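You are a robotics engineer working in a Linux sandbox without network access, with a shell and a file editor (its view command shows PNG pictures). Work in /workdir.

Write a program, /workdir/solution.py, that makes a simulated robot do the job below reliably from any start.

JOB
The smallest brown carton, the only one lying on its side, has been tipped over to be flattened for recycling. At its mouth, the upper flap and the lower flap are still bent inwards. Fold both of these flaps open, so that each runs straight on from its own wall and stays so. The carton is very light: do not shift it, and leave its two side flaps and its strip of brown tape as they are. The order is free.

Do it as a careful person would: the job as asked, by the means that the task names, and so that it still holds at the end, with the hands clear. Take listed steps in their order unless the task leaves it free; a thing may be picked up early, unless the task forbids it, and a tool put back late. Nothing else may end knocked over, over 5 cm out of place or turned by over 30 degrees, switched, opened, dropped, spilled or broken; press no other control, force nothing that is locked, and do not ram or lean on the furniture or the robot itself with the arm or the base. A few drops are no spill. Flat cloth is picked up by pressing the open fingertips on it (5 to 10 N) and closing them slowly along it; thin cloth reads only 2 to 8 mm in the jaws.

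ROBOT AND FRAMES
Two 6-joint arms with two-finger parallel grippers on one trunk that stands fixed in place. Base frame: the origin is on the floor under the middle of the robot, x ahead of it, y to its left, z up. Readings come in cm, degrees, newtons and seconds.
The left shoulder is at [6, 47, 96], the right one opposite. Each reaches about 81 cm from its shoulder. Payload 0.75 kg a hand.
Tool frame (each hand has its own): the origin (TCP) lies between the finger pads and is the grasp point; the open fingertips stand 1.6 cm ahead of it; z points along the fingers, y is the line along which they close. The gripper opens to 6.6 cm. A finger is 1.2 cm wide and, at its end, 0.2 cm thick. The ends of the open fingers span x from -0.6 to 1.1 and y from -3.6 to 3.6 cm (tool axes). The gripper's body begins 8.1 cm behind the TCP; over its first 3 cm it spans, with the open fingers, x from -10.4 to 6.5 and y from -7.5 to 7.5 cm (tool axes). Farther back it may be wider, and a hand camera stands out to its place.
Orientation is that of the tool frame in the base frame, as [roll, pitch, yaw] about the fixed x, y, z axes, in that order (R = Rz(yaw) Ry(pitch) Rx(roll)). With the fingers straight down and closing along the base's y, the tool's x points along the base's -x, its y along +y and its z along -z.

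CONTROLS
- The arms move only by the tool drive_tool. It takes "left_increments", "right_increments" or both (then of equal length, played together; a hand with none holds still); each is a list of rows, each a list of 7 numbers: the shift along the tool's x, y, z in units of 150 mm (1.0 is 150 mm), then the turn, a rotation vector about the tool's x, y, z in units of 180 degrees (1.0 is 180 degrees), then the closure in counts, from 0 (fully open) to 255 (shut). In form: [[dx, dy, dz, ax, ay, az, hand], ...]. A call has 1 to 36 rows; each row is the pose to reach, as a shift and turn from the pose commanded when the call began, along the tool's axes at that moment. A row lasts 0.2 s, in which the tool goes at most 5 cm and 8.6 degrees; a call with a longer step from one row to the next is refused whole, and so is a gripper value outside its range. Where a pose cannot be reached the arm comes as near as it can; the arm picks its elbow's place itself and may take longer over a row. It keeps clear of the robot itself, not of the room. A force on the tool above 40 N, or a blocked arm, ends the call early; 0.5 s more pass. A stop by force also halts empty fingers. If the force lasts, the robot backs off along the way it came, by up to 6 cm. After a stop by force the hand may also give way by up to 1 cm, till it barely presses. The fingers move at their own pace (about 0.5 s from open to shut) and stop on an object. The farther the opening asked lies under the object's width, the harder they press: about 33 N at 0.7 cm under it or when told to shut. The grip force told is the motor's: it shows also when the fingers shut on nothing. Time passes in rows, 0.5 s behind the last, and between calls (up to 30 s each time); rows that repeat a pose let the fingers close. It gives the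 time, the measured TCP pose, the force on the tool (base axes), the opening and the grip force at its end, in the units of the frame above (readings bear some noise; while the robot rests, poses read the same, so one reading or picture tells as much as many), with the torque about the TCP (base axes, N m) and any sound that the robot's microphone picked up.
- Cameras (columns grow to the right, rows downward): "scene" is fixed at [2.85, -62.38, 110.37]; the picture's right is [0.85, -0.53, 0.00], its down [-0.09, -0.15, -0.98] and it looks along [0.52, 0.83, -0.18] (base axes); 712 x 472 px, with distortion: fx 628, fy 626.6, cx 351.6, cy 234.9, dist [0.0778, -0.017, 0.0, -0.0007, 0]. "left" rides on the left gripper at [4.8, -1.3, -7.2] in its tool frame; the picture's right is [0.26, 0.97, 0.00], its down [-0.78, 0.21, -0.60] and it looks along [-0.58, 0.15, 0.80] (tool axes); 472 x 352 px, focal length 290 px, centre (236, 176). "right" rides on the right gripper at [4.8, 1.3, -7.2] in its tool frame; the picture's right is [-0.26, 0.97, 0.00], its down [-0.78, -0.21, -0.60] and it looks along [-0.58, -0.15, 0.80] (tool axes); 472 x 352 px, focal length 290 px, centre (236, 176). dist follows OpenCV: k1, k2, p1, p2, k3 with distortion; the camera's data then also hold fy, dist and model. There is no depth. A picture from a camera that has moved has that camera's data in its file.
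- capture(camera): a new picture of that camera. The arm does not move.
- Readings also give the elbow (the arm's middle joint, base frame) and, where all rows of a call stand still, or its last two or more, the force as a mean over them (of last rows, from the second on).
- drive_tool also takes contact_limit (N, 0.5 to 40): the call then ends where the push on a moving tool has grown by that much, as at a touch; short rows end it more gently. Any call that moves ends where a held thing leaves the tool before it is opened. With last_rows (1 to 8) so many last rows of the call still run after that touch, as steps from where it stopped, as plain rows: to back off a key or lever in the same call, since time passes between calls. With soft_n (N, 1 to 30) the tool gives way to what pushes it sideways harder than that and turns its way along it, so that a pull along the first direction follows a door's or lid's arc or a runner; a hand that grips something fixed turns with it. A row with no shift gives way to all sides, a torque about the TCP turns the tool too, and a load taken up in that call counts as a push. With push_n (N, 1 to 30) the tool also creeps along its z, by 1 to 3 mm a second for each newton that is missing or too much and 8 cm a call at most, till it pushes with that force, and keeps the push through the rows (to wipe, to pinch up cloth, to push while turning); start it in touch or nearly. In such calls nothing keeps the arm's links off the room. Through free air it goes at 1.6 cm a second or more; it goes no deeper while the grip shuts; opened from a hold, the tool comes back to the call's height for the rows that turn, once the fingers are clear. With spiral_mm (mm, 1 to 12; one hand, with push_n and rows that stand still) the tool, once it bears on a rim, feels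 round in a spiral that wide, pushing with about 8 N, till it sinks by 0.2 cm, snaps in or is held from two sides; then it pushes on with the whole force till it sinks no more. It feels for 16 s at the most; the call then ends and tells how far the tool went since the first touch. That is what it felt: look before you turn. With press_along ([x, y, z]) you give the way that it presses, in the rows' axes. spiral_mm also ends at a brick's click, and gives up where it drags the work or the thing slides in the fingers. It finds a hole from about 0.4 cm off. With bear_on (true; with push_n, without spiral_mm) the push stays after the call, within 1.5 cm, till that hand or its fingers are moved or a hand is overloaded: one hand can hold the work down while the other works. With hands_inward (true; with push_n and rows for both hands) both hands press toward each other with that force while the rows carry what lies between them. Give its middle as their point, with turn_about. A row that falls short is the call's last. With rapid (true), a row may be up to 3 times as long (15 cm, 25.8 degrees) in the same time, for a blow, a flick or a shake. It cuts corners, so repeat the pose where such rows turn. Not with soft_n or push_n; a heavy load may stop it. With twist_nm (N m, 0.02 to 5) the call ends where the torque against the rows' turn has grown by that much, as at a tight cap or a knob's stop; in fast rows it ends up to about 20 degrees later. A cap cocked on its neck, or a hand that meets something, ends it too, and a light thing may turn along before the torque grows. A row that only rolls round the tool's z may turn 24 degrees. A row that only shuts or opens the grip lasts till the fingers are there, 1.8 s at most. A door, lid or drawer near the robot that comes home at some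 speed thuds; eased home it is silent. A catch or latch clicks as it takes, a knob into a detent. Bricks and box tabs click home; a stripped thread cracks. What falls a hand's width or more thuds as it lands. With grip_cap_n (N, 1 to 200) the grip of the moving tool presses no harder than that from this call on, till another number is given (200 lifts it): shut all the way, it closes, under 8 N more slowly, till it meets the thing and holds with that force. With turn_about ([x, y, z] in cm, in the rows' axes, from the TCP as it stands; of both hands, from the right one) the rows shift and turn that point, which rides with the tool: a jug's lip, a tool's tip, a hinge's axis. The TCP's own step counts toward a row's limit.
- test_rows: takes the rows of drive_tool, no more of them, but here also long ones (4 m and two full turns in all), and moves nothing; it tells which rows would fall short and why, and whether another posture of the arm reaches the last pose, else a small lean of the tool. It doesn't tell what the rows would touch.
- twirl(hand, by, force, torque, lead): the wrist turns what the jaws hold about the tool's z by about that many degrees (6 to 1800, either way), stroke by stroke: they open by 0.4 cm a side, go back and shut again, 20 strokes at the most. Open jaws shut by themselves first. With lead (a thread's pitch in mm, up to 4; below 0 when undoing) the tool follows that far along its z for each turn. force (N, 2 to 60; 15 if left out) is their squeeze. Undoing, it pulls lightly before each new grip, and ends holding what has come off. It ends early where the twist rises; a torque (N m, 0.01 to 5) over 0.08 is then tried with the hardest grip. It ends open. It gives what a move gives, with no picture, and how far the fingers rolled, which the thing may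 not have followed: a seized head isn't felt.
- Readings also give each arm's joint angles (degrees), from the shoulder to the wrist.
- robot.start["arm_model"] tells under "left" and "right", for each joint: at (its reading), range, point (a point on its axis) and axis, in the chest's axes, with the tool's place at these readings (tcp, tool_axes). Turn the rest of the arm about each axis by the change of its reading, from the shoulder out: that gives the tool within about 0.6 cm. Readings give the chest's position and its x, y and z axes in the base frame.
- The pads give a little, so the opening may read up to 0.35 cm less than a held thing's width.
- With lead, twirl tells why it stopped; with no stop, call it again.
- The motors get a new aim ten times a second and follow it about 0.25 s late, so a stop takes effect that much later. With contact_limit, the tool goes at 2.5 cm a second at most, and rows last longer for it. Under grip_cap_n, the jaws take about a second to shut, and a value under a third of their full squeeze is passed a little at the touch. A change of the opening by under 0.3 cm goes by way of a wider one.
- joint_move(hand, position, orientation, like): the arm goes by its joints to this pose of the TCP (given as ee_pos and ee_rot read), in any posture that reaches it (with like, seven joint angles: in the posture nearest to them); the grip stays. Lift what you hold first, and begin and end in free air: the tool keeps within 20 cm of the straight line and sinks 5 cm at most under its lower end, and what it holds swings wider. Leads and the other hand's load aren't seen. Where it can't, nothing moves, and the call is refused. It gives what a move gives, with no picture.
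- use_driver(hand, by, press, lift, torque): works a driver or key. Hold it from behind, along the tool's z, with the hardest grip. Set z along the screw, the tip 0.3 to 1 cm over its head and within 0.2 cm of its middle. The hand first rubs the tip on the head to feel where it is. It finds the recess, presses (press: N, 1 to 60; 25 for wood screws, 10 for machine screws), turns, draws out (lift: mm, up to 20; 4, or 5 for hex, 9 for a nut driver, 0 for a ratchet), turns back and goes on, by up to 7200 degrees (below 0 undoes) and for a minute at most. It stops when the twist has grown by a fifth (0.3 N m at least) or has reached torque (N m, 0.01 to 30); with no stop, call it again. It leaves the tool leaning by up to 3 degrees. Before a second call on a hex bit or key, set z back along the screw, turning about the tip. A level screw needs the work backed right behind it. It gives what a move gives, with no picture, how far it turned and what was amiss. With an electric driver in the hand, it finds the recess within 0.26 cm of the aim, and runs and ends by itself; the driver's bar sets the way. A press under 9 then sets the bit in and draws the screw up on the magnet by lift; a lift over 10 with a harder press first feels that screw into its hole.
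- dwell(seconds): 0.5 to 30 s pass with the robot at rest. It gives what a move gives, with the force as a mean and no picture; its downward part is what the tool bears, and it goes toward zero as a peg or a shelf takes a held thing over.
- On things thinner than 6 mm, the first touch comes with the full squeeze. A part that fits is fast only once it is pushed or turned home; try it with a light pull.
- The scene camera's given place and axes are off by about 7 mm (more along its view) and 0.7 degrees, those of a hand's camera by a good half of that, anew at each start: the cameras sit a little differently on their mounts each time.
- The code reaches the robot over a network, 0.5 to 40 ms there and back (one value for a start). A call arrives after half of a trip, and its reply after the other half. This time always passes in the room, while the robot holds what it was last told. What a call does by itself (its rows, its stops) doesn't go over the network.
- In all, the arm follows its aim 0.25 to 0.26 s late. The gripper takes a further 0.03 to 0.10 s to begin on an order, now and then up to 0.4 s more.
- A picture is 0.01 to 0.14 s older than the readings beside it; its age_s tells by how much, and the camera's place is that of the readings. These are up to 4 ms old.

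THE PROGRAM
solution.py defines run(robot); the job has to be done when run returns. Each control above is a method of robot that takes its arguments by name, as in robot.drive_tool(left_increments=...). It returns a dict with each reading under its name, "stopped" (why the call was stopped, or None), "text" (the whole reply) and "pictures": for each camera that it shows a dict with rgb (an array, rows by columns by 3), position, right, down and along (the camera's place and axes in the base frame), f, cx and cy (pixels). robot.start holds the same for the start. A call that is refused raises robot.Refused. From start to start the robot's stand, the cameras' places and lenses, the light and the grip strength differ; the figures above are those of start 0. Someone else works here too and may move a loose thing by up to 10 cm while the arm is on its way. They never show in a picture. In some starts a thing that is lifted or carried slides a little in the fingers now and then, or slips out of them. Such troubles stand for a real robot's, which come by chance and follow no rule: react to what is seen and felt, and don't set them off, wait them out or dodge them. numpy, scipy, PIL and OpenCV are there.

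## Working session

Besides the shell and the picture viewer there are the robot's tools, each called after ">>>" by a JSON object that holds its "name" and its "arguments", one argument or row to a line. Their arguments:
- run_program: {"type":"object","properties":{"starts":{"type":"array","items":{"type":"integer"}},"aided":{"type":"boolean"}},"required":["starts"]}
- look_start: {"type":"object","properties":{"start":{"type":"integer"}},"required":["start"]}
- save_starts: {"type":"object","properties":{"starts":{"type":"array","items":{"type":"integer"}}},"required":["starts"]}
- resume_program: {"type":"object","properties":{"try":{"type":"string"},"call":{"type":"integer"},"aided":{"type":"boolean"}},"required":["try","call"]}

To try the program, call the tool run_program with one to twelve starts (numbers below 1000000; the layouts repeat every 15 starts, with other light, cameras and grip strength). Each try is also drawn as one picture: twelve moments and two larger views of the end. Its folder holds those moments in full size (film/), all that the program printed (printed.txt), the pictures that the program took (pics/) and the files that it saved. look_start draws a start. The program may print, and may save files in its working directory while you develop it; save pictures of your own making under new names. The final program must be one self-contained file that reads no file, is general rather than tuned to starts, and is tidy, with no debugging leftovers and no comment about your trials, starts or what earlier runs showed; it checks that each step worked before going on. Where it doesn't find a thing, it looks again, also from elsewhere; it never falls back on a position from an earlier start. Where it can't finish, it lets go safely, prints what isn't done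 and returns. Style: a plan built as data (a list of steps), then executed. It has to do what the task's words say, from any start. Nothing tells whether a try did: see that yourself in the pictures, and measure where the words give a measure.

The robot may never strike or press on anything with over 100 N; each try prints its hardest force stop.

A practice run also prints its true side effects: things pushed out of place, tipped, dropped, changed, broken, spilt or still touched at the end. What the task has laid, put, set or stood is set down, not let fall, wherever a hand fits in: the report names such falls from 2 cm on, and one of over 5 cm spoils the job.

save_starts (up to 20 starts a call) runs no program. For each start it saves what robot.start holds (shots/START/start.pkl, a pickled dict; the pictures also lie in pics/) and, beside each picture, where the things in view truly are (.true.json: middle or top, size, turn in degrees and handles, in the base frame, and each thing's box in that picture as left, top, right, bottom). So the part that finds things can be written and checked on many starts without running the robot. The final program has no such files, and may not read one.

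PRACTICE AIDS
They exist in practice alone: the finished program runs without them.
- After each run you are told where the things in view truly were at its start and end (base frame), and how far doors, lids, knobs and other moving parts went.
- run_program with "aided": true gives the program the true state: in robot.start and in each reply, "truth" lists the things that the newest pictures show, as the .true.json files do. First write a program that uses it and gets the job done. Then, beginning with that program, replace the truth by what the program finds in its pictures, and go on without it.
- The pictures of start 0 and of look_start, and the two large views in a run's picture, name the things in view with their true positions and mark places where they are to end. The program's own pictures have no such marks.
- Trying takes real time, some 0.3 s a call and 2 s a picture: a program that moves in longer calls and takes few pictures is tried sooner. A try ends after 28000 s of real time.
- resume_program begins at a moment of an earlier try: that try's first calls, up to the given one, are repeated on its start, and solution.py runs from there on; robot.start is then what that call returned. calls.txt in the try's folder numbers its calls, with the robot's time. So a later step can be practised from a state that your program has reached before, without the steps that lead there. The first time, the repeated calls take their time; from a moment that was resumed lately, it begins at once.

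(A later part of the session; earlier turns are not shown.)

```bash
cd /workdir && cmp solution.py dev/main_v5.py && echo identical && python -m py_compile solution.py && echo compiles && wc -l solution.py && grep -nE "open\(|np\.load|pickle|truth|imwrite|\.save\(" solution.py; ls; cat solution.py
```

```text
identical
compiles
789 solution.py
534:    def is_open(self, flap):
756:    Step("fold the lower flap open", Job.fold_lower, lambda job: job.is_open(LOWER), 4),
757:    Step("fold the upper flap open", Job.fold_upper, lambda job: job.is_open(UPPER), 7),
__pycache__
dev
pics
runs
shots
solution.py
start0
tab.py
"""Folds open the upper and the lower flap of the small carton that lies on its side.

An edge model of the carton is fitted to the pictures of both hand cameras. The shut fingers of one hand (the
worker) then lead each flap along its arc in short steps: the lower one down onto the bench, the upper one so far
past straight that it springs back to straight. The camera of the other hand (the watcher) follows flap and carton.
Lengths are in cm and angles in degrees.
"""
import contextlib
import itertools
from dataclasses import dataclass, replace
from typing import Callable

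import cv2
import numpy as np
from scipy.signal import find_peaks
from scipy.spatial.transform import Rotation

# The carton's frame: origin in the middle of the lower flap's crease, x into the mouth, z up.
DEPTH, HALF_WIDTH, HEIGHT, FLAP = 13.1, 6.95, 20.0, 6.8
FLAP_HALF_WIDTH = 6.6
SIDE_CREASE, SIDE_INSET = -0.2, 0.5
MIDDLE = np.array([0, 0, HEIGHT / 2])
UPPER, LOWER, LEFT, RIGHT = range(4)  # flaps; 0 degrees is straight on, more is bent inwards
HALF_SHUT = (50, 50, -10, -10)  # the flap angles from which a search begins
SWING = {UPPER: (-45, 80), LOWER: (-2, 80), LEFT: (-45, 45), RIGHT: (-45, 45)}
OPEN_RANGE = {UPPER: (-6, 4), LOWER: (-8, 12)}
UPPER_REST = -1  # where the upper flap is to come to rest: it sags a little afterwards
FIRST_OVERBEND, MORE_OVERBEND = -20, 14
FIRST_PRESS, MORE_PRESS = 1.15, 0.25  # how far the soft arm trails its command once the bench stops it

GOOD_FIT, GOOD_FLAP = 0.62, 0.3  # how well the edges of the carton and of one flap have to show
OPEN, SHUT = 0, 255
STEEPEST_DIP = 82  # the wrist of a raised arm bends no farther down
SHOULDER = {"left": (6, 47), "right": (6, -47)}
HAND_LENGTH, WRIST_REACH = 20, 49.5  # from wrist to TCP; how far out from its shoulder a low wrist gets with ease
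MOST_ROWS, ROW_UNITS = 36, np.repeat([15, 180], 3)

# Where to look for the carton: hand, place of its camera and the point looked at (base frame).
SURVEYS = [
    [("left", (23, 24, 104), (52, 0, 82)), ("right", (23, -26, 104), (52, 0, 82))],
    [("left", (25, 32, 104), (54, 18, 82)), ("right", (25, -32, 104), (54, -18, 82))],
    [("left", (32, 20, 106), (66, 0, 82)), ("right", (32, -20, 106), (66, 0, 82))],
    [("left", (20, 30, 108), (46, 0, 80)), ("right", (16, -4, 108), (50, 0, 80))],
]
# Places of the cameras around the carton, and the pixel on which each holds it, clear of the fingers.
EYE = {"left": (-26, 27, 30), "right": (-27, -25, 30)}
HIGH_EYE = {"left": (-21, 9.5, 39), "right": (-21, -9.5, 39)}
CLEAR_PIXEL = {"left": (205, 222), "right": (267, 222)}
RIGHT_ARM_UP_TO = 2.0  # a carton farther to the left than this is worked by the left arm
STAND_OFF, STAND_OFF_DIP = -11.5, 27  # where the fingers wait before the mouth
SHOWN_AT, SHOWN_DIP = (-4.2, 0, 10.4), 5  # where they are shown to the other hand's camera
ENTRY_GAP = 2.4  # from how far they come up to a flap's edge
MOST_STEPS = 40

# Parts of a hand as cross-sections (x range, y range, z) in its tool frame.
FINGER = [((-0.9, 1.4), (-0.4, 0.6), 2.0), ((-2.6, 3.0), (-0.4, 3.0), -4.5)]
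SHUT_FINGERS = [((-0.6, 0.9), (-0.25, 0.25), 1.6), ((-2.2, 2.8), (-2.4, 2.4), -4.5)]
SHUT_HAND = [
    [((-1.3, 1.8), (-0.9, 0.9), 2.3), ((-3.5, 3.8), (-3.6, 3.6), -4.5), ((-3.5, 3.8), (-3.6, 3.6), -8)],
    [((-4, 7), (-6.5, 6.5), -7.5), ((-4, 5), (-6.5, 6.5), -20)],
    [((-13, -3), (-3.2, 3.2), -9), ((-13, -3), (-3.2, 3.2), -17)],
]


class Trouble(Exception):
    """A step cannot go on as it began."""


class OutOfReach(Trouble):
    """An arm has not got all the way."""


# ---------------------------------------------------------------- geometry

def sin(deg):
    return np.sin(np.radians(deg))


def cos(deg):
    return np.cos(np.radians(deg))


def turn(axes, deg):
    return Rotation.from_euler(axes, deg, degrees=True).as_matrix()


def unit(v):
    return v / np.linalg.norm(v, axis=-1, keepdims=True)


def bearing(v):
    return np.degrees(np.arctan2(v[1], v[0]))


def aim(dip, yaw):
    """The tool's axes with the fingers dipping so far below level and the camera under them."""
    return turn("yz", [dip - 90, yaw]) @ np.diag([-1.0, 1.0, -1.0])


def offset(start, pose):
    """The shift and the rotation vector from one pose to another, along the axes of the first."""
    twist = Rotation.from_matrix(start[1].T @ pose[1]).as_rotvec(degrees=True)
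    return np.concatenate([start[1].T @ (pose[0] - start[0]), twist])


def between(start, pose, stride):
    """Even steps from one pose to another, none longer than the stride or than 8 degrees."""
    shift, twist = pose[0] - start[0], offset(start, pose)[3:]
    count = int(max(np.linalg.norm(shift) / stride, np.linalg.norm(twist) / 8)) + 1
    return [(start[0] + share * shift, start[1] @ Rotation.from_rotvec(share * twist, degrees=True).as_matrix())
            for share in np.arange(1, count + 1) / count]


def camera_pose(shot):
    return np.array(shot["position"], float), np.array([shot["right"], shot["down"], shot["along"]]).T


def solid(sections):
    return np.array([[x, y, z] for xs, ys, z in sections for x in xs for y in ys])


@dataclass
class Place:
    """Where the carton lies in the base frame."""
    origin: np.ndarray
    yaw: float

    def to_base(self, points):
        return self.origin + np.asarray(points) @ turn("z", self.yaw).T

    def to_carton(self, points):
        return (points - self.origin) @ turn("z", self.yaw)

    def allowing_for(self, miss):
        """The place to steer by with fingers that truly are so far (carton's frame) from where they are read."""
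        return Place(self.to_base(-miss), self.yaw)


# ---------------------------------------------------------------- the carton's edges

def flap_corners(flap, angle):
    """Corners in the order crease, free edge, free edge, crease."""
    if flap in (UPPER, LOWER):
        z, inwards = (HEIGHT, -1) if flap == UPPER else (0, 1)
        a, b = np.array([[0, FLAP_HALF_WIDTH, z], [0, -FLAP_HALF_WIDTH, z]])
        out = FLAP * np.array([-cos(angle), 0, inwards * sin(angle)])
    else:
        side = 1 if flap == LEFT else -1
        a, b = np.array([[SIDE_CREASE, side * HALF_WIDTH, z] for z in (SIDE_INSET, HEIGHT - SIDE_INSET)])
        out = FLAP * np.array([-cos(angle), -side * sin(angle), 0])
    return np.array([a, a + out, b + out, b])


def flap_edge(flap, angle):
    """The middle of a flap's free edge."""
    return flap_corners(flap, angle)[1:3].mean(0)


def wall_corners():
    mouth = np.array([[0, y * HALF_WIDTH, z * HEIGHT] for y, z in ((1, 0), (1, 1), (-1, 1), (-1, 0))])
    back = mouth + [DEPTH, 0, 0]
    walls = [[mouth[i - 1], back[i - 1], back[i], mouth[i]] for i in range(4)] + [back]
    edges = [(mouth[i], back[i]) for i in range(4)] + [(back[i - 1], back[i]) for i in range(4)]
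    return np.array(walls), np.array(edges + [(mouth[1], mouth[2])])


WALLS, WALL_EDGES = wall_corners()


def edge_points(edges, spacing):
    points, ways = [], []
    for a, b in edges:
        length = np.linalg.norm(b - a)
        at = np.linspace(0.7, length - 0.7, int(length / spacing + 0.51))
        points.append(a + np.outer(at, (b - a) / length))
        ways.append(np.tile((b - a) / length, (len(at), 1)))
    return np.vstack(points), np.vstack(ways)


def flap_points(flap, angle, spacing):
    corners = flap_corners(flap, angle)
    return edge_points(zip(corners, corners[1:]), spacing)


def outline(angles, spacing):
    """Points on all edges of the carton, the edges' directions there and the part of each point."""
    parts = [flap_points(flap, angle, spacing) for flap, angle in enumerate(angles)]
    parts.append(edge_points(WALL_EDGES, spacing))
    return (np.vstack([p for p, _ in parts]), np.vstack([w for _, w in parts]),
            np.repeat(np.arange(len(parts)), [len(p) for p, _ in parts]))


def unhidden(points, eye, angles):
    """Which points no panel of the carton hides from the eye."""
    panels = np.concatenate([WALLS, [flap_corners(f, a) for f, a in enumerate(angles)]])
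    origin, u, v = panels[:, 0], panels[:, 1] - panels[:, 0], panels[:, 3] - panels[:, 0]
    normal, ray = np.cross(u, v), unit(eye - points)
    start = points[:, None] - origin
    far = -(start * normal).sum(2) / (ray @ normal.T + 1e-9)
    hit = start + far[..., None] * ray[:, None]
    s, t = (hit * u).sum(2) / (u * u).sum(1), (hit * v).sum(2) / (v * v).sum(1)
    return ~((far > 0.3) & (abs(s - 0.5) < 0.52) & (abs(t - 0.5) < 0.52)).any(1)


# ---------------------------------------------------------------- seeing

@dataclass
class Fit:
    """The carton in a camera's frame, its four flap angles and how well its edges show (0 to 1)."""
    rot: np.ndarray
    shift: np.ndarray
    angles: np.ndarray
    quality: float = 0.0

    @property
    def eye(self):
        return -self.rot.T @ self.shift

    def to_camera(self, points):
        return points @ self.rot.T + self.shift

    def with_angle(self, flap, angle):
        return replace(self, angles=np.where(np.arange(4) == flap, angle, self.angles))

    def nudged(self, step):
        return Fit(self.rot @ Rotation.from_rotvec(step[3:6], degrees=True).as_matrix(),
                   self.shift + self.rot @ step[:3], self.angles + step[6:])

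    def carried(self, old, new):
        """The same fit after the camera has gone from one pose (position, axes) to another."""
        return replace(self, rot=np.linalg.solve(new[1], old[1] @ self.rot),
                       shift=np.linalg.solve(new[1], old[1] @ self.shift + old[0] - new[0]))

    def swung(self, ray, onto):
        """The same fit with the camera turned so that what lay on one ray lies on the other."""
        swing = Rotation.align_vectors([onto], [ray])[0].as_matrix()
        return Fit(swing @ self.rot, swing @ self.shift, self.angles)


class Picture:
    """A picture as brightness and brownness gradients, to which the carton's edges are fitted."""

    def __init__(self, shot, covered):
        self.f, self.centre = shot["f"], np.array([shot["cx"], shot["cy"]])
        _, self.axes = camera_pose(shot)
        rgb = shot["rgb"].astype(np.float32)
        floor = 0.1 * float(rgb.mean())
        light = np.log(cv2.GaussianBlur(rgb.mean(2), (0, 0), 0.8) + floor)
        soft = cv2.GaussianBlur(rgb, (0, 0), 1.1) + floor
        self.brown = np.log((soft[..., 0] + soft[..., 1]) / (2 * soft[..., 2]))
        self.slopes = np.dstack([cv2.Sobel(layer, cv2.CV_32F, dx, 1 - dx) / 8
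                                 for layer in (light, 1.5 * self.brown) for dx in (1, 0)])
        self.free = np.zeros(light.shape, np.float32)
        self.free[3:-3, 3:-3] = 1
        for hull in covered:
            cv2.fillConvexPoly(self.free, cv2.convexHull(self.pixels(hull).astype(np.int32)), 0)

    def pixels(self, points):
        return self.centre + self.f * points[..., :2] / np.maximum(points[..., 2:], 0.5)

    def project(self, fit, points):
        return self.pixels(fit.to_camera(points))

    @staticmethod
    def sample(layer, px):
        at = px.reshape(len(px), -1, 2).astype(np.float32)
        return cv2.remap(layer, at, None, cv2.INTER_LINEAR).reshape(px.shape[:-1] + layer.shape[2:])

    @staticmethod
    def strength(slopes, normal):
        nx, ny = normal[..., :1], normal[..., 1:]
        across = np.linalg.norm(slopes[..., 0::2] * nx + slopes[..., 1::2] * ny, axis=-1)
        along = np.linalg.norm(slopes[..., 0::2] * ny - slopes[..., 1::2] * nx, axis=-1)
        edge = np.maximum(across - 1.5 * along, 0)
        return edge / (edge + 0.03)

    def profiles(self, fit, points, ways, offsets):
        """Pixels and normals of edge points, whether they show, and the edge strength across each."""
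        px = self.project(fit, points)
        tangent = unit(self.project(fit, points + 0.1 * ways) - px + 1e-9)
        normal = tangent[:, ::-1] * [1, -1]
        seen = unhidden(points, fit.eye, fit.angles) & (self.sample(self.free, px) > 0.99)
        at = px[:, None] + offsets[:, None] * normal[:, None]
        slopes = np.mean([self.sample(self.slopes, at + k * tangent[:, None]) for k in (-2, 0, 2)], 0)
        return px, normal, seen, self.strength(slopes, normal[:, None]) * self.sample(self.free, at)

    def quality(self, fit):
        points, ways, _ = outline(fit.angles, 0.8)
        _, _, seen, strength = self.profiles(fit, points, ways, np.arange(-1.0, 1.1))
        return strength[seen].max(1).sum() / max(seen.sum(), 0.3 * len(points))

    def refine(self, fit, reaches=(12, 9, 6, 4, 3, 3), flaps=(UPPER, LOWER, LEFT, RIGHT)):
        """Pulls the model's edges onto the nearest strong edges, searching ever less far."""
        loose = np.eye(10)[[*range(6), *(6 + flap for flap in flaps)]]
        damping = np.diag(loose @ np.repeat([1.0, 0.5, 0.05], [3, 3, 4]))
        for reach in reaches:
            points, ways, _ = outline(fit.angles, 0.8)
            offsets = np.arange(-reach, reach + 0.1, 0.5)
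            px, normal, seen, strength = self.profiles(fit, points, ways, offsets)
            strength *= 1 - 0.3 * (offsets / reach) ** 2
            miss, trust = offsets[strength.argmax(1)], seen * strength.max(1) ** 2
            moved = [fit.nudged(0.01 * step) for step in loose]
            slope = np.array([((self.project(m, outline(m.angles, 0.8)[0] if step[6:].any() else points) - px)
                               * normal).sum(1) / 0.01 for m, step in zip(moved, loose)]).T
            step = np.zeros(len(loose))
            for scale in (1.0, 0.5, 0.3, 0.3):
                weight = trust / (1 + ((miss - slope @ step) / (scale * reach + 0.6)) ** 2) ** 2
                step = np.linalg.solve(slope.T * weight @ slope + damping, slope.T @ (weight * miss))
            fit = fit.nudged(step @ loose)
        return replace(fit, quality=self.quality(fit))

    def flap_angle(self, fit, flap, low, high):
        """The angle between two bounds at which the flap's edges show, and how well they do."""
        choices, scores = np.arange(low, high + 0.1), []
        for angle in choices:
            _, _, seen, strength = self.profiles(
                fit.with_angle(flap, angle), *flap_points(flap, angle, 0.5), np.arange(-1.0, 1.1))
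            scores.append(strength[seen].mean(1).sum() / (seen.sum() + 5))
        scores = np.convolve(np.pad(scores, 1, "edge"), [0.25, 0.5, 0.25], "valid")
        best = scores.argmax()
        if flap == LOWER:  # the bench's own edges show beneath it, so the topmost clear edge counts
            best = max([best, *find_peaks(scores, height=0.8 * scores.max(), distance=5)[0]])
        return choices[best], scores[best]

    def fingertips(self, hull, before):
< truncated lines 341-497 >
...  # two angles about the crease and the fingers' dip at each, so that the hand touches nothing else
    slant: float  # the fingers come up to the edge at most this far off the vertical
    most_lag: float  # if the hand trails its command by more, something is in its way

    def tangent(self, angle):
        return unit(flap_edge(self.flap, angle + self.sense) - flap_edge(self.flap, angle - self.sense))

    def entry(self, angle):
        """Where the pad begins, a little short of the flap's edge."""
        return flap_edge(self.flap, angle) - ENTRY_GAP * self.tangent(min(angle, self.slant))

    def dip(self, point):
        inwards = point[2] if self.flap == LOWER else HEIGHT - point[2]
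        return np.interp(bearing((-point[0], inwards)), *self.dips)


LAY_LOWER = Stroke(LOWER, -1, (2.0, 0, -2.3), ((0, 60), (22, 22)), 14, 2.0)
LIFT_UPPER = Stroke(UPPER, -1, (-1.4, 0, -1.2), ((-46, 20), (26, -5)), 25, 3.6)
EASE_UPPER = Stroke(UPPER, 1, (1.5, 0, -0.4), ((-30, 10), (25, 5)), 25, 1.8)


class Job:
    """What is known of the carton, and the actions and checks of which the plan is made."""

    def __init__(self, robot):
        self.robot = robot
        self.hands = {side: Hand(robot, side) for side in ("left", "right")}
        self.watcher, self.worker = self.hands.values()
        self.surveys = itertools.cycle(SURVEYS)
        self.place = None  # the carton in the base frame
        self.misses = {}  # how far a hand's fingertips truly are from where they are read
        self.anchor = None  # the watcher's fit at the time when the place was measured
        self.fit = None  # the watcher's newest fit
        self.angles = np.array(HALF_SHUT, float)
        self.goals = {LIFT_UPPER: FIRST_OVERBEND, EASE_UPPER: 0}
        self.press = FIRST_PRESS
        self.way_out = []  # the poses that take the fingers off the carton
        self.smoothed = self.inspected = False

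    @property
    def miss(self):
        return self.misses.get(self.worker, np.zeros(3))

    def is_found(self):
        return self.place is not None

    def is_measured(self):
        return self.anchor is not None

    def is_gauged(self):
        return self.worker in self.misses

    def is_open(self, flap):
        low, high = OPEN_RANGE[flap]
        return low <= self.angles[flap] <= high

    def is_smoothed(self):
        return self.smoothed

    def is_inspected(self):
        return self.inspected

    def find(self):
        """Looks over the bench from one pair of places after another."""
        for survey in itertools.islice(self.surveys, len(SURVEYS)):
            for side, eye, target in survey:
                self.hands[side].look_at(eye, target)
            found = [(fit, hand) for hand in self.hands.values() if (fit := hand.picture().search(self.angles))]
            if found:
                fit, hand = max(found, key=lambda each: each[0].quality)
                self.place, _ = place_from([hand.sighting(fit)])
                return
        raise Trouble("the carton is not in sight")

    def view(self, hand, place, eyes):
        """Fits the carton as a camera sees it from its place, or else from a little aside."""
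        for aside in ((0, 0, 0), (-3, -3, 3), (-3, 3, -2)):
            hand.look_at(place.to_base(np.add(eyes[hand.side], aside)), place.to_base(MIDDLE))
            if fit := hand.picture().search(self.angles):
                return fit
        raise Trouble("the carton is out of sight")

    def measure(self):
        """Fixes the carton's place from both sides, and leaves one camera watching it."""
        expected, self.place = self.place, None
        fits = {hand: self.view(hand, expected, EYE) for hand in self.hands.values()}
        place, disagreement = place_from([hand.sighting(fit) for hand, fit in fits.items()])
        if disagreement > 1.8:
            raise Trouble("the two views of the carton disagree")
        left, right = self.hands.values()
        self.watcher, self.worker = (left, right) if place.origin[1] < RIGHT_ARM_UP_TO else (right, left)
        self.place = place.allowing_for(self.miss)
        if np.linalg.norm(fits[self.watcher].eye - EYE[self.watcher.side]) > 8:
            raise Trouble("the cameras stand badly for where the carton lies now")
        self.anchor = self.fit = fits[self.watcher]
        self.angles = self.fit.angles

    def watch(self, leeway):
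        """A new picture by the watcher; makes sure that the carton still lies where it was measured."""
        parts = [self.place.to_carton(self.worker.position + solid(part) @ self.worker.axes.T) for part in SHUT_HAND]
        earlier = self.watcher.camera
        picture = self.watcher.picture([self.anchor.to_camera(part) for part in parts])
        self.anchor = self.anchor.carried(earlier, self.watcher.camera)  # the soft arm creeps even at rest
        fits = [picture.refine(replace(fit, angles=self.angles), (6, 4, 3), [UPPER]) for fit in (self.anchor, self.fit)]
        self.fit = max(fits, key=lambda fit: fit.quality)
        strayed = (self.fit.to_camera(MIDDLE) - self.anchor.to_camera(MIDDLE)) * [1, 1, 0.6]  # depth is less sure
        if np.linalg.norm(strayed) > leeway or self.fit.quality < 0.75 * self.anchor.quality:
            raise Trouble("the carton is no longer seen where it was measured")
        return picture

    def sight_fingertips(self, eyes):
        """Shows the fingertips to the watcher. Gives its line of sight and their miss across that line."""
        self.anchor = self.fit = self.view(self.watcher, self.place, eyes)
        sighting = self.watcher.sighting(self.fit)
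        if np.linalg.norm(self.place.to_base(sighting.seen) - sighting.read) > 2.5:
            raise Trouble("the carton is no longer seen where it was measured")
        before = self.go_in(self.stand_off(), (self.place.to_base(SHOWN_AT), self.facing(SHOWN_DIP)))
        hull = self.place.to_carton(self.worker.position + solid(SHUT_FINGERS) @ self.worker.axes.T)
        ray, misfit = self.watch(1.2).fingertips(self.anchor.to_camera(hull), before)
        self.let_go()
        if misfit > 0.6:
            raise Trouble("the fingertips do not show")
        sight = self.anchor.rot.T @ ray
        across = np.eye(3) - np.outer(sight, sight)
        return across, across @ (self.anchor.eye - hull[:4].mean(0))

    def gauge(self):
        """Finds from two sides where the fingertips truly are, since the soft arm's readings are off."""
        across, misses = zip(*[self.sight_fingertips(eyes) for eyes in (HIGH_EYE, EYE)])
        miss = np.linalg.solve(sum(across) + 0.02 * np.eye(3), sum(misses))
        if np.linalg.norm(miss) > 5:
            raise Trouble("the two views of the fingertips disagree")
        self.misses[self.worker] = miss
        self.place = self.place.allowing_for(miss)

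    def follow(self, flap, low, high):
        """The flap's present angle, which has to lie between two bounds."""
        angle, strength = self.watch(2.0).flap_angle(self.fit, flap, low, high)
        if strength < GOOD_FLAP:
            raise Trouble("the flap is lost from sight")
        self.angles = np.where(np.arange(4) == flap, angle, self.angles)
        return angle

    def pad(self, stroke):
        """Where the stroke's spot on the fingers is, in the carton's middle plane."""
        return self.place.to_carton(self.worker.position + self.worker.axes @ stroke.pad) * [1, 0, 1]

    def facing(self, dip):
        """The worker's axes at the mouth, turned to undo the fingers' sideways miss and to keep the wrist in reach."""
        shoulder = SHOULDER[self.worker.side]
        wrist = self.place.to_base((-FLAP / 2 - HAND_LENGTH, self.miss[1], 0))
        too_far = np.clip(np.linalg.norm(wrist[:2] - shoulder) - WRIST_REACH, 0, 6)
        return aim(dip, self.place.yaw - bearing((HAND_LENGTH, self.miss[1] + 1.2 * np.sign(shoulder[1]) * too_far)))

    def pose(self, stroke, point):
        """The tool's pose with the stroke's spot at a point, and the fingers dipping to suit the flap."""
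        axes = self.facing(stroke.dip(point))
        return self.place.to_base(point) - axes @ stroke.pad, axes

    def stand_off(self, height=0):
        return self.place.to_base((STAND_OFF, 0, max(height, HEIGHT / 2))), self.facing(STAND_OFF_DIP)

    def go_in(self, stand_off, pose):
        """Shuts the fingers before the mouth, checks on the carton and goes in. Gives the picture from before."""
        self.inspected = False
        self.worker.grip = SHUT
        self.worker.move([stand_off], 2.0)
        before = self.watch(1.2)
        self.way_out = [stand_off]
        self.worker.move([pose], 1.0)
        return before

    def enter(self, stroke):
        """Takes the fingers to where a stroke begins, and gives that point."""
        entry, from_above = stroke.entry(self.angles[stroke.flap]), stroke.tangent(0)[2] < 0
        self.go_in(self.stand_off(entry[2] + (6 if from_above else -1.5)), self.pose(stroke, entry))
        return entry

    def back_along_arc(self, stroke):
        """The way off a flap. It gives room to the edge as that springs back, which else shoves the carton."""
        angle = self.angles[stroke.flap]
        arc = np.array([flap_edge(stroke.flap, angle - stroke.sense * back) for back in range(0, 50, 7)])
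        arc -= arc[0].copy()
        arc[:, 0] = np.minimum.accumulate(arc[:, 0]) - 0.3
        points = self.place.to_carton(self.worker.position) + arc
        return [(self.place.to_base(point), self.worker.axes) for point in points] + [self.stand_off(points[-1, 2])]

    def let_go(self):
        way, self.way_out = self.way_out, []
        self.worker.move(way, 1.2)

    def back_out(self):
        """After a trouble the fingers come off the carton, and it has to be measured anew."""
        self.anchor, self.inspected = None, False
        self.let_go()

    def fold_lower(self):
        """Leads the flap down its arc by feel, since the hand hides it, until the bench stops the fingertips."""
        stroke, hand = LAY_LOWER, self.worker
        rest = self.follow(LOWER, *SWING[LOWER])
        arc = np.array([flap_edge(LOWER, angle) for angle in np.linspace(-5, rest, 12)] + [self.enter(stroke)])
        press, self.press = self.press, min(self.press + MORE_PRESS, stroke.most_lag)
        for _ in range(MOST_STEPS):
            height = self.pad(stroke)[2]
            if -hand.lag[2] > press or height < 0:
                break
            height -= 0.7 if height > 3.7 else 0.3
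            self.watch(2.0)
            hand.reach(*self.pose(stroke, (np.interp(height, arc[:, 2], arc[:, 0]), 0, height)))
            self.way_out = [(hand.position + (0, 0, up), hand.axes) for up in (0, 3.5)] + [self.stand_off()]
        self.let_go()
        self.follow(LOWER, *SWING[LOWER])
        self.smoothed = True

    def lead_upper(self, stroke, goal):
        """Leads the flap along its arc to an angle and lets it go along the same arc. Gives how far it got."""
        sense, hand = stroke.sense, self.worker
        angle = rest = farthest = self.angles[UPPER]
        edge = flap_edge(UPPER, rest)
        onto_edge = unit(edge - self.enter(stroke))
        for _ in range(MOST_STEPS):
            pad, touching = self.pad(stroke), sense * (farthest - rest) > 3.5
            if touching:
                way = stroke.tangent(angle)
                target = pad + np.clip(np.radians(abs(goal - angle)) * 5, 0.3, 0.8) * way
            else:
                way = onto_edge
                target = edge + ((pad - edge) @ way + 0.6) * way
            hand.reach(*self.pose(stroke, target))
            self.way_out = self.back_along_arc(stroke)
            if hand.lag[2] * np.sign(way[2]) > stroke.most_lag:
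                break
            angle = self.follow(UPPER, angle - 25, angle + 45)
            farthest = max(farthest, angle, key=lambda each: sense * each)
            if (self.pad(stroke) - flap_edge(UPPER, angle)) @ way > 2.8 or sense * (farthest - angle) > 7:
                self.way_out = [self.stand_off(self.place.to_carton(hand.position)[2])]
                raise Trouble("the flap is not on the fingers")
            if sense * (goal - angle) < 2:
                break
        self.let_go()
        self.follow(UPPER, *SWING[UPPER])
        return farthest

    def fold_upper(self):
        """Bends the flap past straight, and learns from its springing back how far to go next time."""
        stroke = LIFT_UPPER if self.angles[UPPER] > UPPER_REST else EASE_UPPER
        self.smoothed = False  # as the carton rocks, the lower flap creeps up
        farthest = self.lead_upper(stroke, self.goals[stroke])
        self.goals[stroke] = farthest + np.clip(UPPER_REST - self.angles[UPPER], -MORE_OVERBEND, MORE_OVERBEND)

    def inspect(self):
        """Takes the fingers well clear, lets the card settle and looks at the flaps once more."""
        self.worker.look_at(self.place.to_base(EYE[self.worker.side]), self.place.to_base(MIDDLE))
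        self.robot.dwell(seconds=3)
        for flap in OPEN_RANGE:
            self.follow(flap, *SWING[flap])
        self.inspected = True


# ---------------------------------------------------------------- the plan

@dataclass(frozen=True)
class Step:
    name: str
    action: Callable
    check: Callable
    tries: int
    vital: bool = False  # the later steps cannot run without it


PLAN = [
    Step("find the carton", Job.find, Job.is_found, 4, vital=True),
    Step("measure where the carton lies", Job.measure, Job.is_measured, 8, vital=True),
    Step("gauge the fingertips", Job.gauge, Job.is_gauged, 3),
    Step("fold the lower flap open", Job.fold_lower, lambda job: job.is_open(LOWER), 4),
    Step("fold the upper flap open", Job.fold_upper, lambda job: job.is_open(UPPER), 7),
    Step("smooth the lower flap down again", Job.fold_lower, Job.is_smoothed, 3),
    Step("inspect the flaps with the hands clear", Job.inspect, Job.is_inspected, 6),
]


def attempt(job, name, action):
    """Runs an action and tells whether it came to its end."""
    try:
        action(job)
    except (Trouble, job.robot.Refused) as trouble:
        print(f"Could not {name}: {trouble}.")
        return False
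    return True


def run(robot):
    """Always takes up the first step whose check fails, as long as that step has tries left."""
    job = Job(robot)
    tries = {step: step.tries for step in PLAN}
    while True:
        due = [step for step in PLAN if not step.check(job) and (tries[step] or step.vital)]
        if not due or not tries[due[0]]:
            break
        tries[due[0]] -= 1
        if not attempt(job, due[0].name, due[0].action):
            attempt(job, "back out", Job.back_out)
    undone = [step.name for step in PLAN if not step.check(job)]
    if undone:
        print("Not done: " + "; ".join(undone) + ".")
    else:
        print(f"Done: the upper flap is {job.angles[UPPER]:.0f} and the lower flap "
              f"{job.angles[LOWER]:.0f} degrees off straight.")
```

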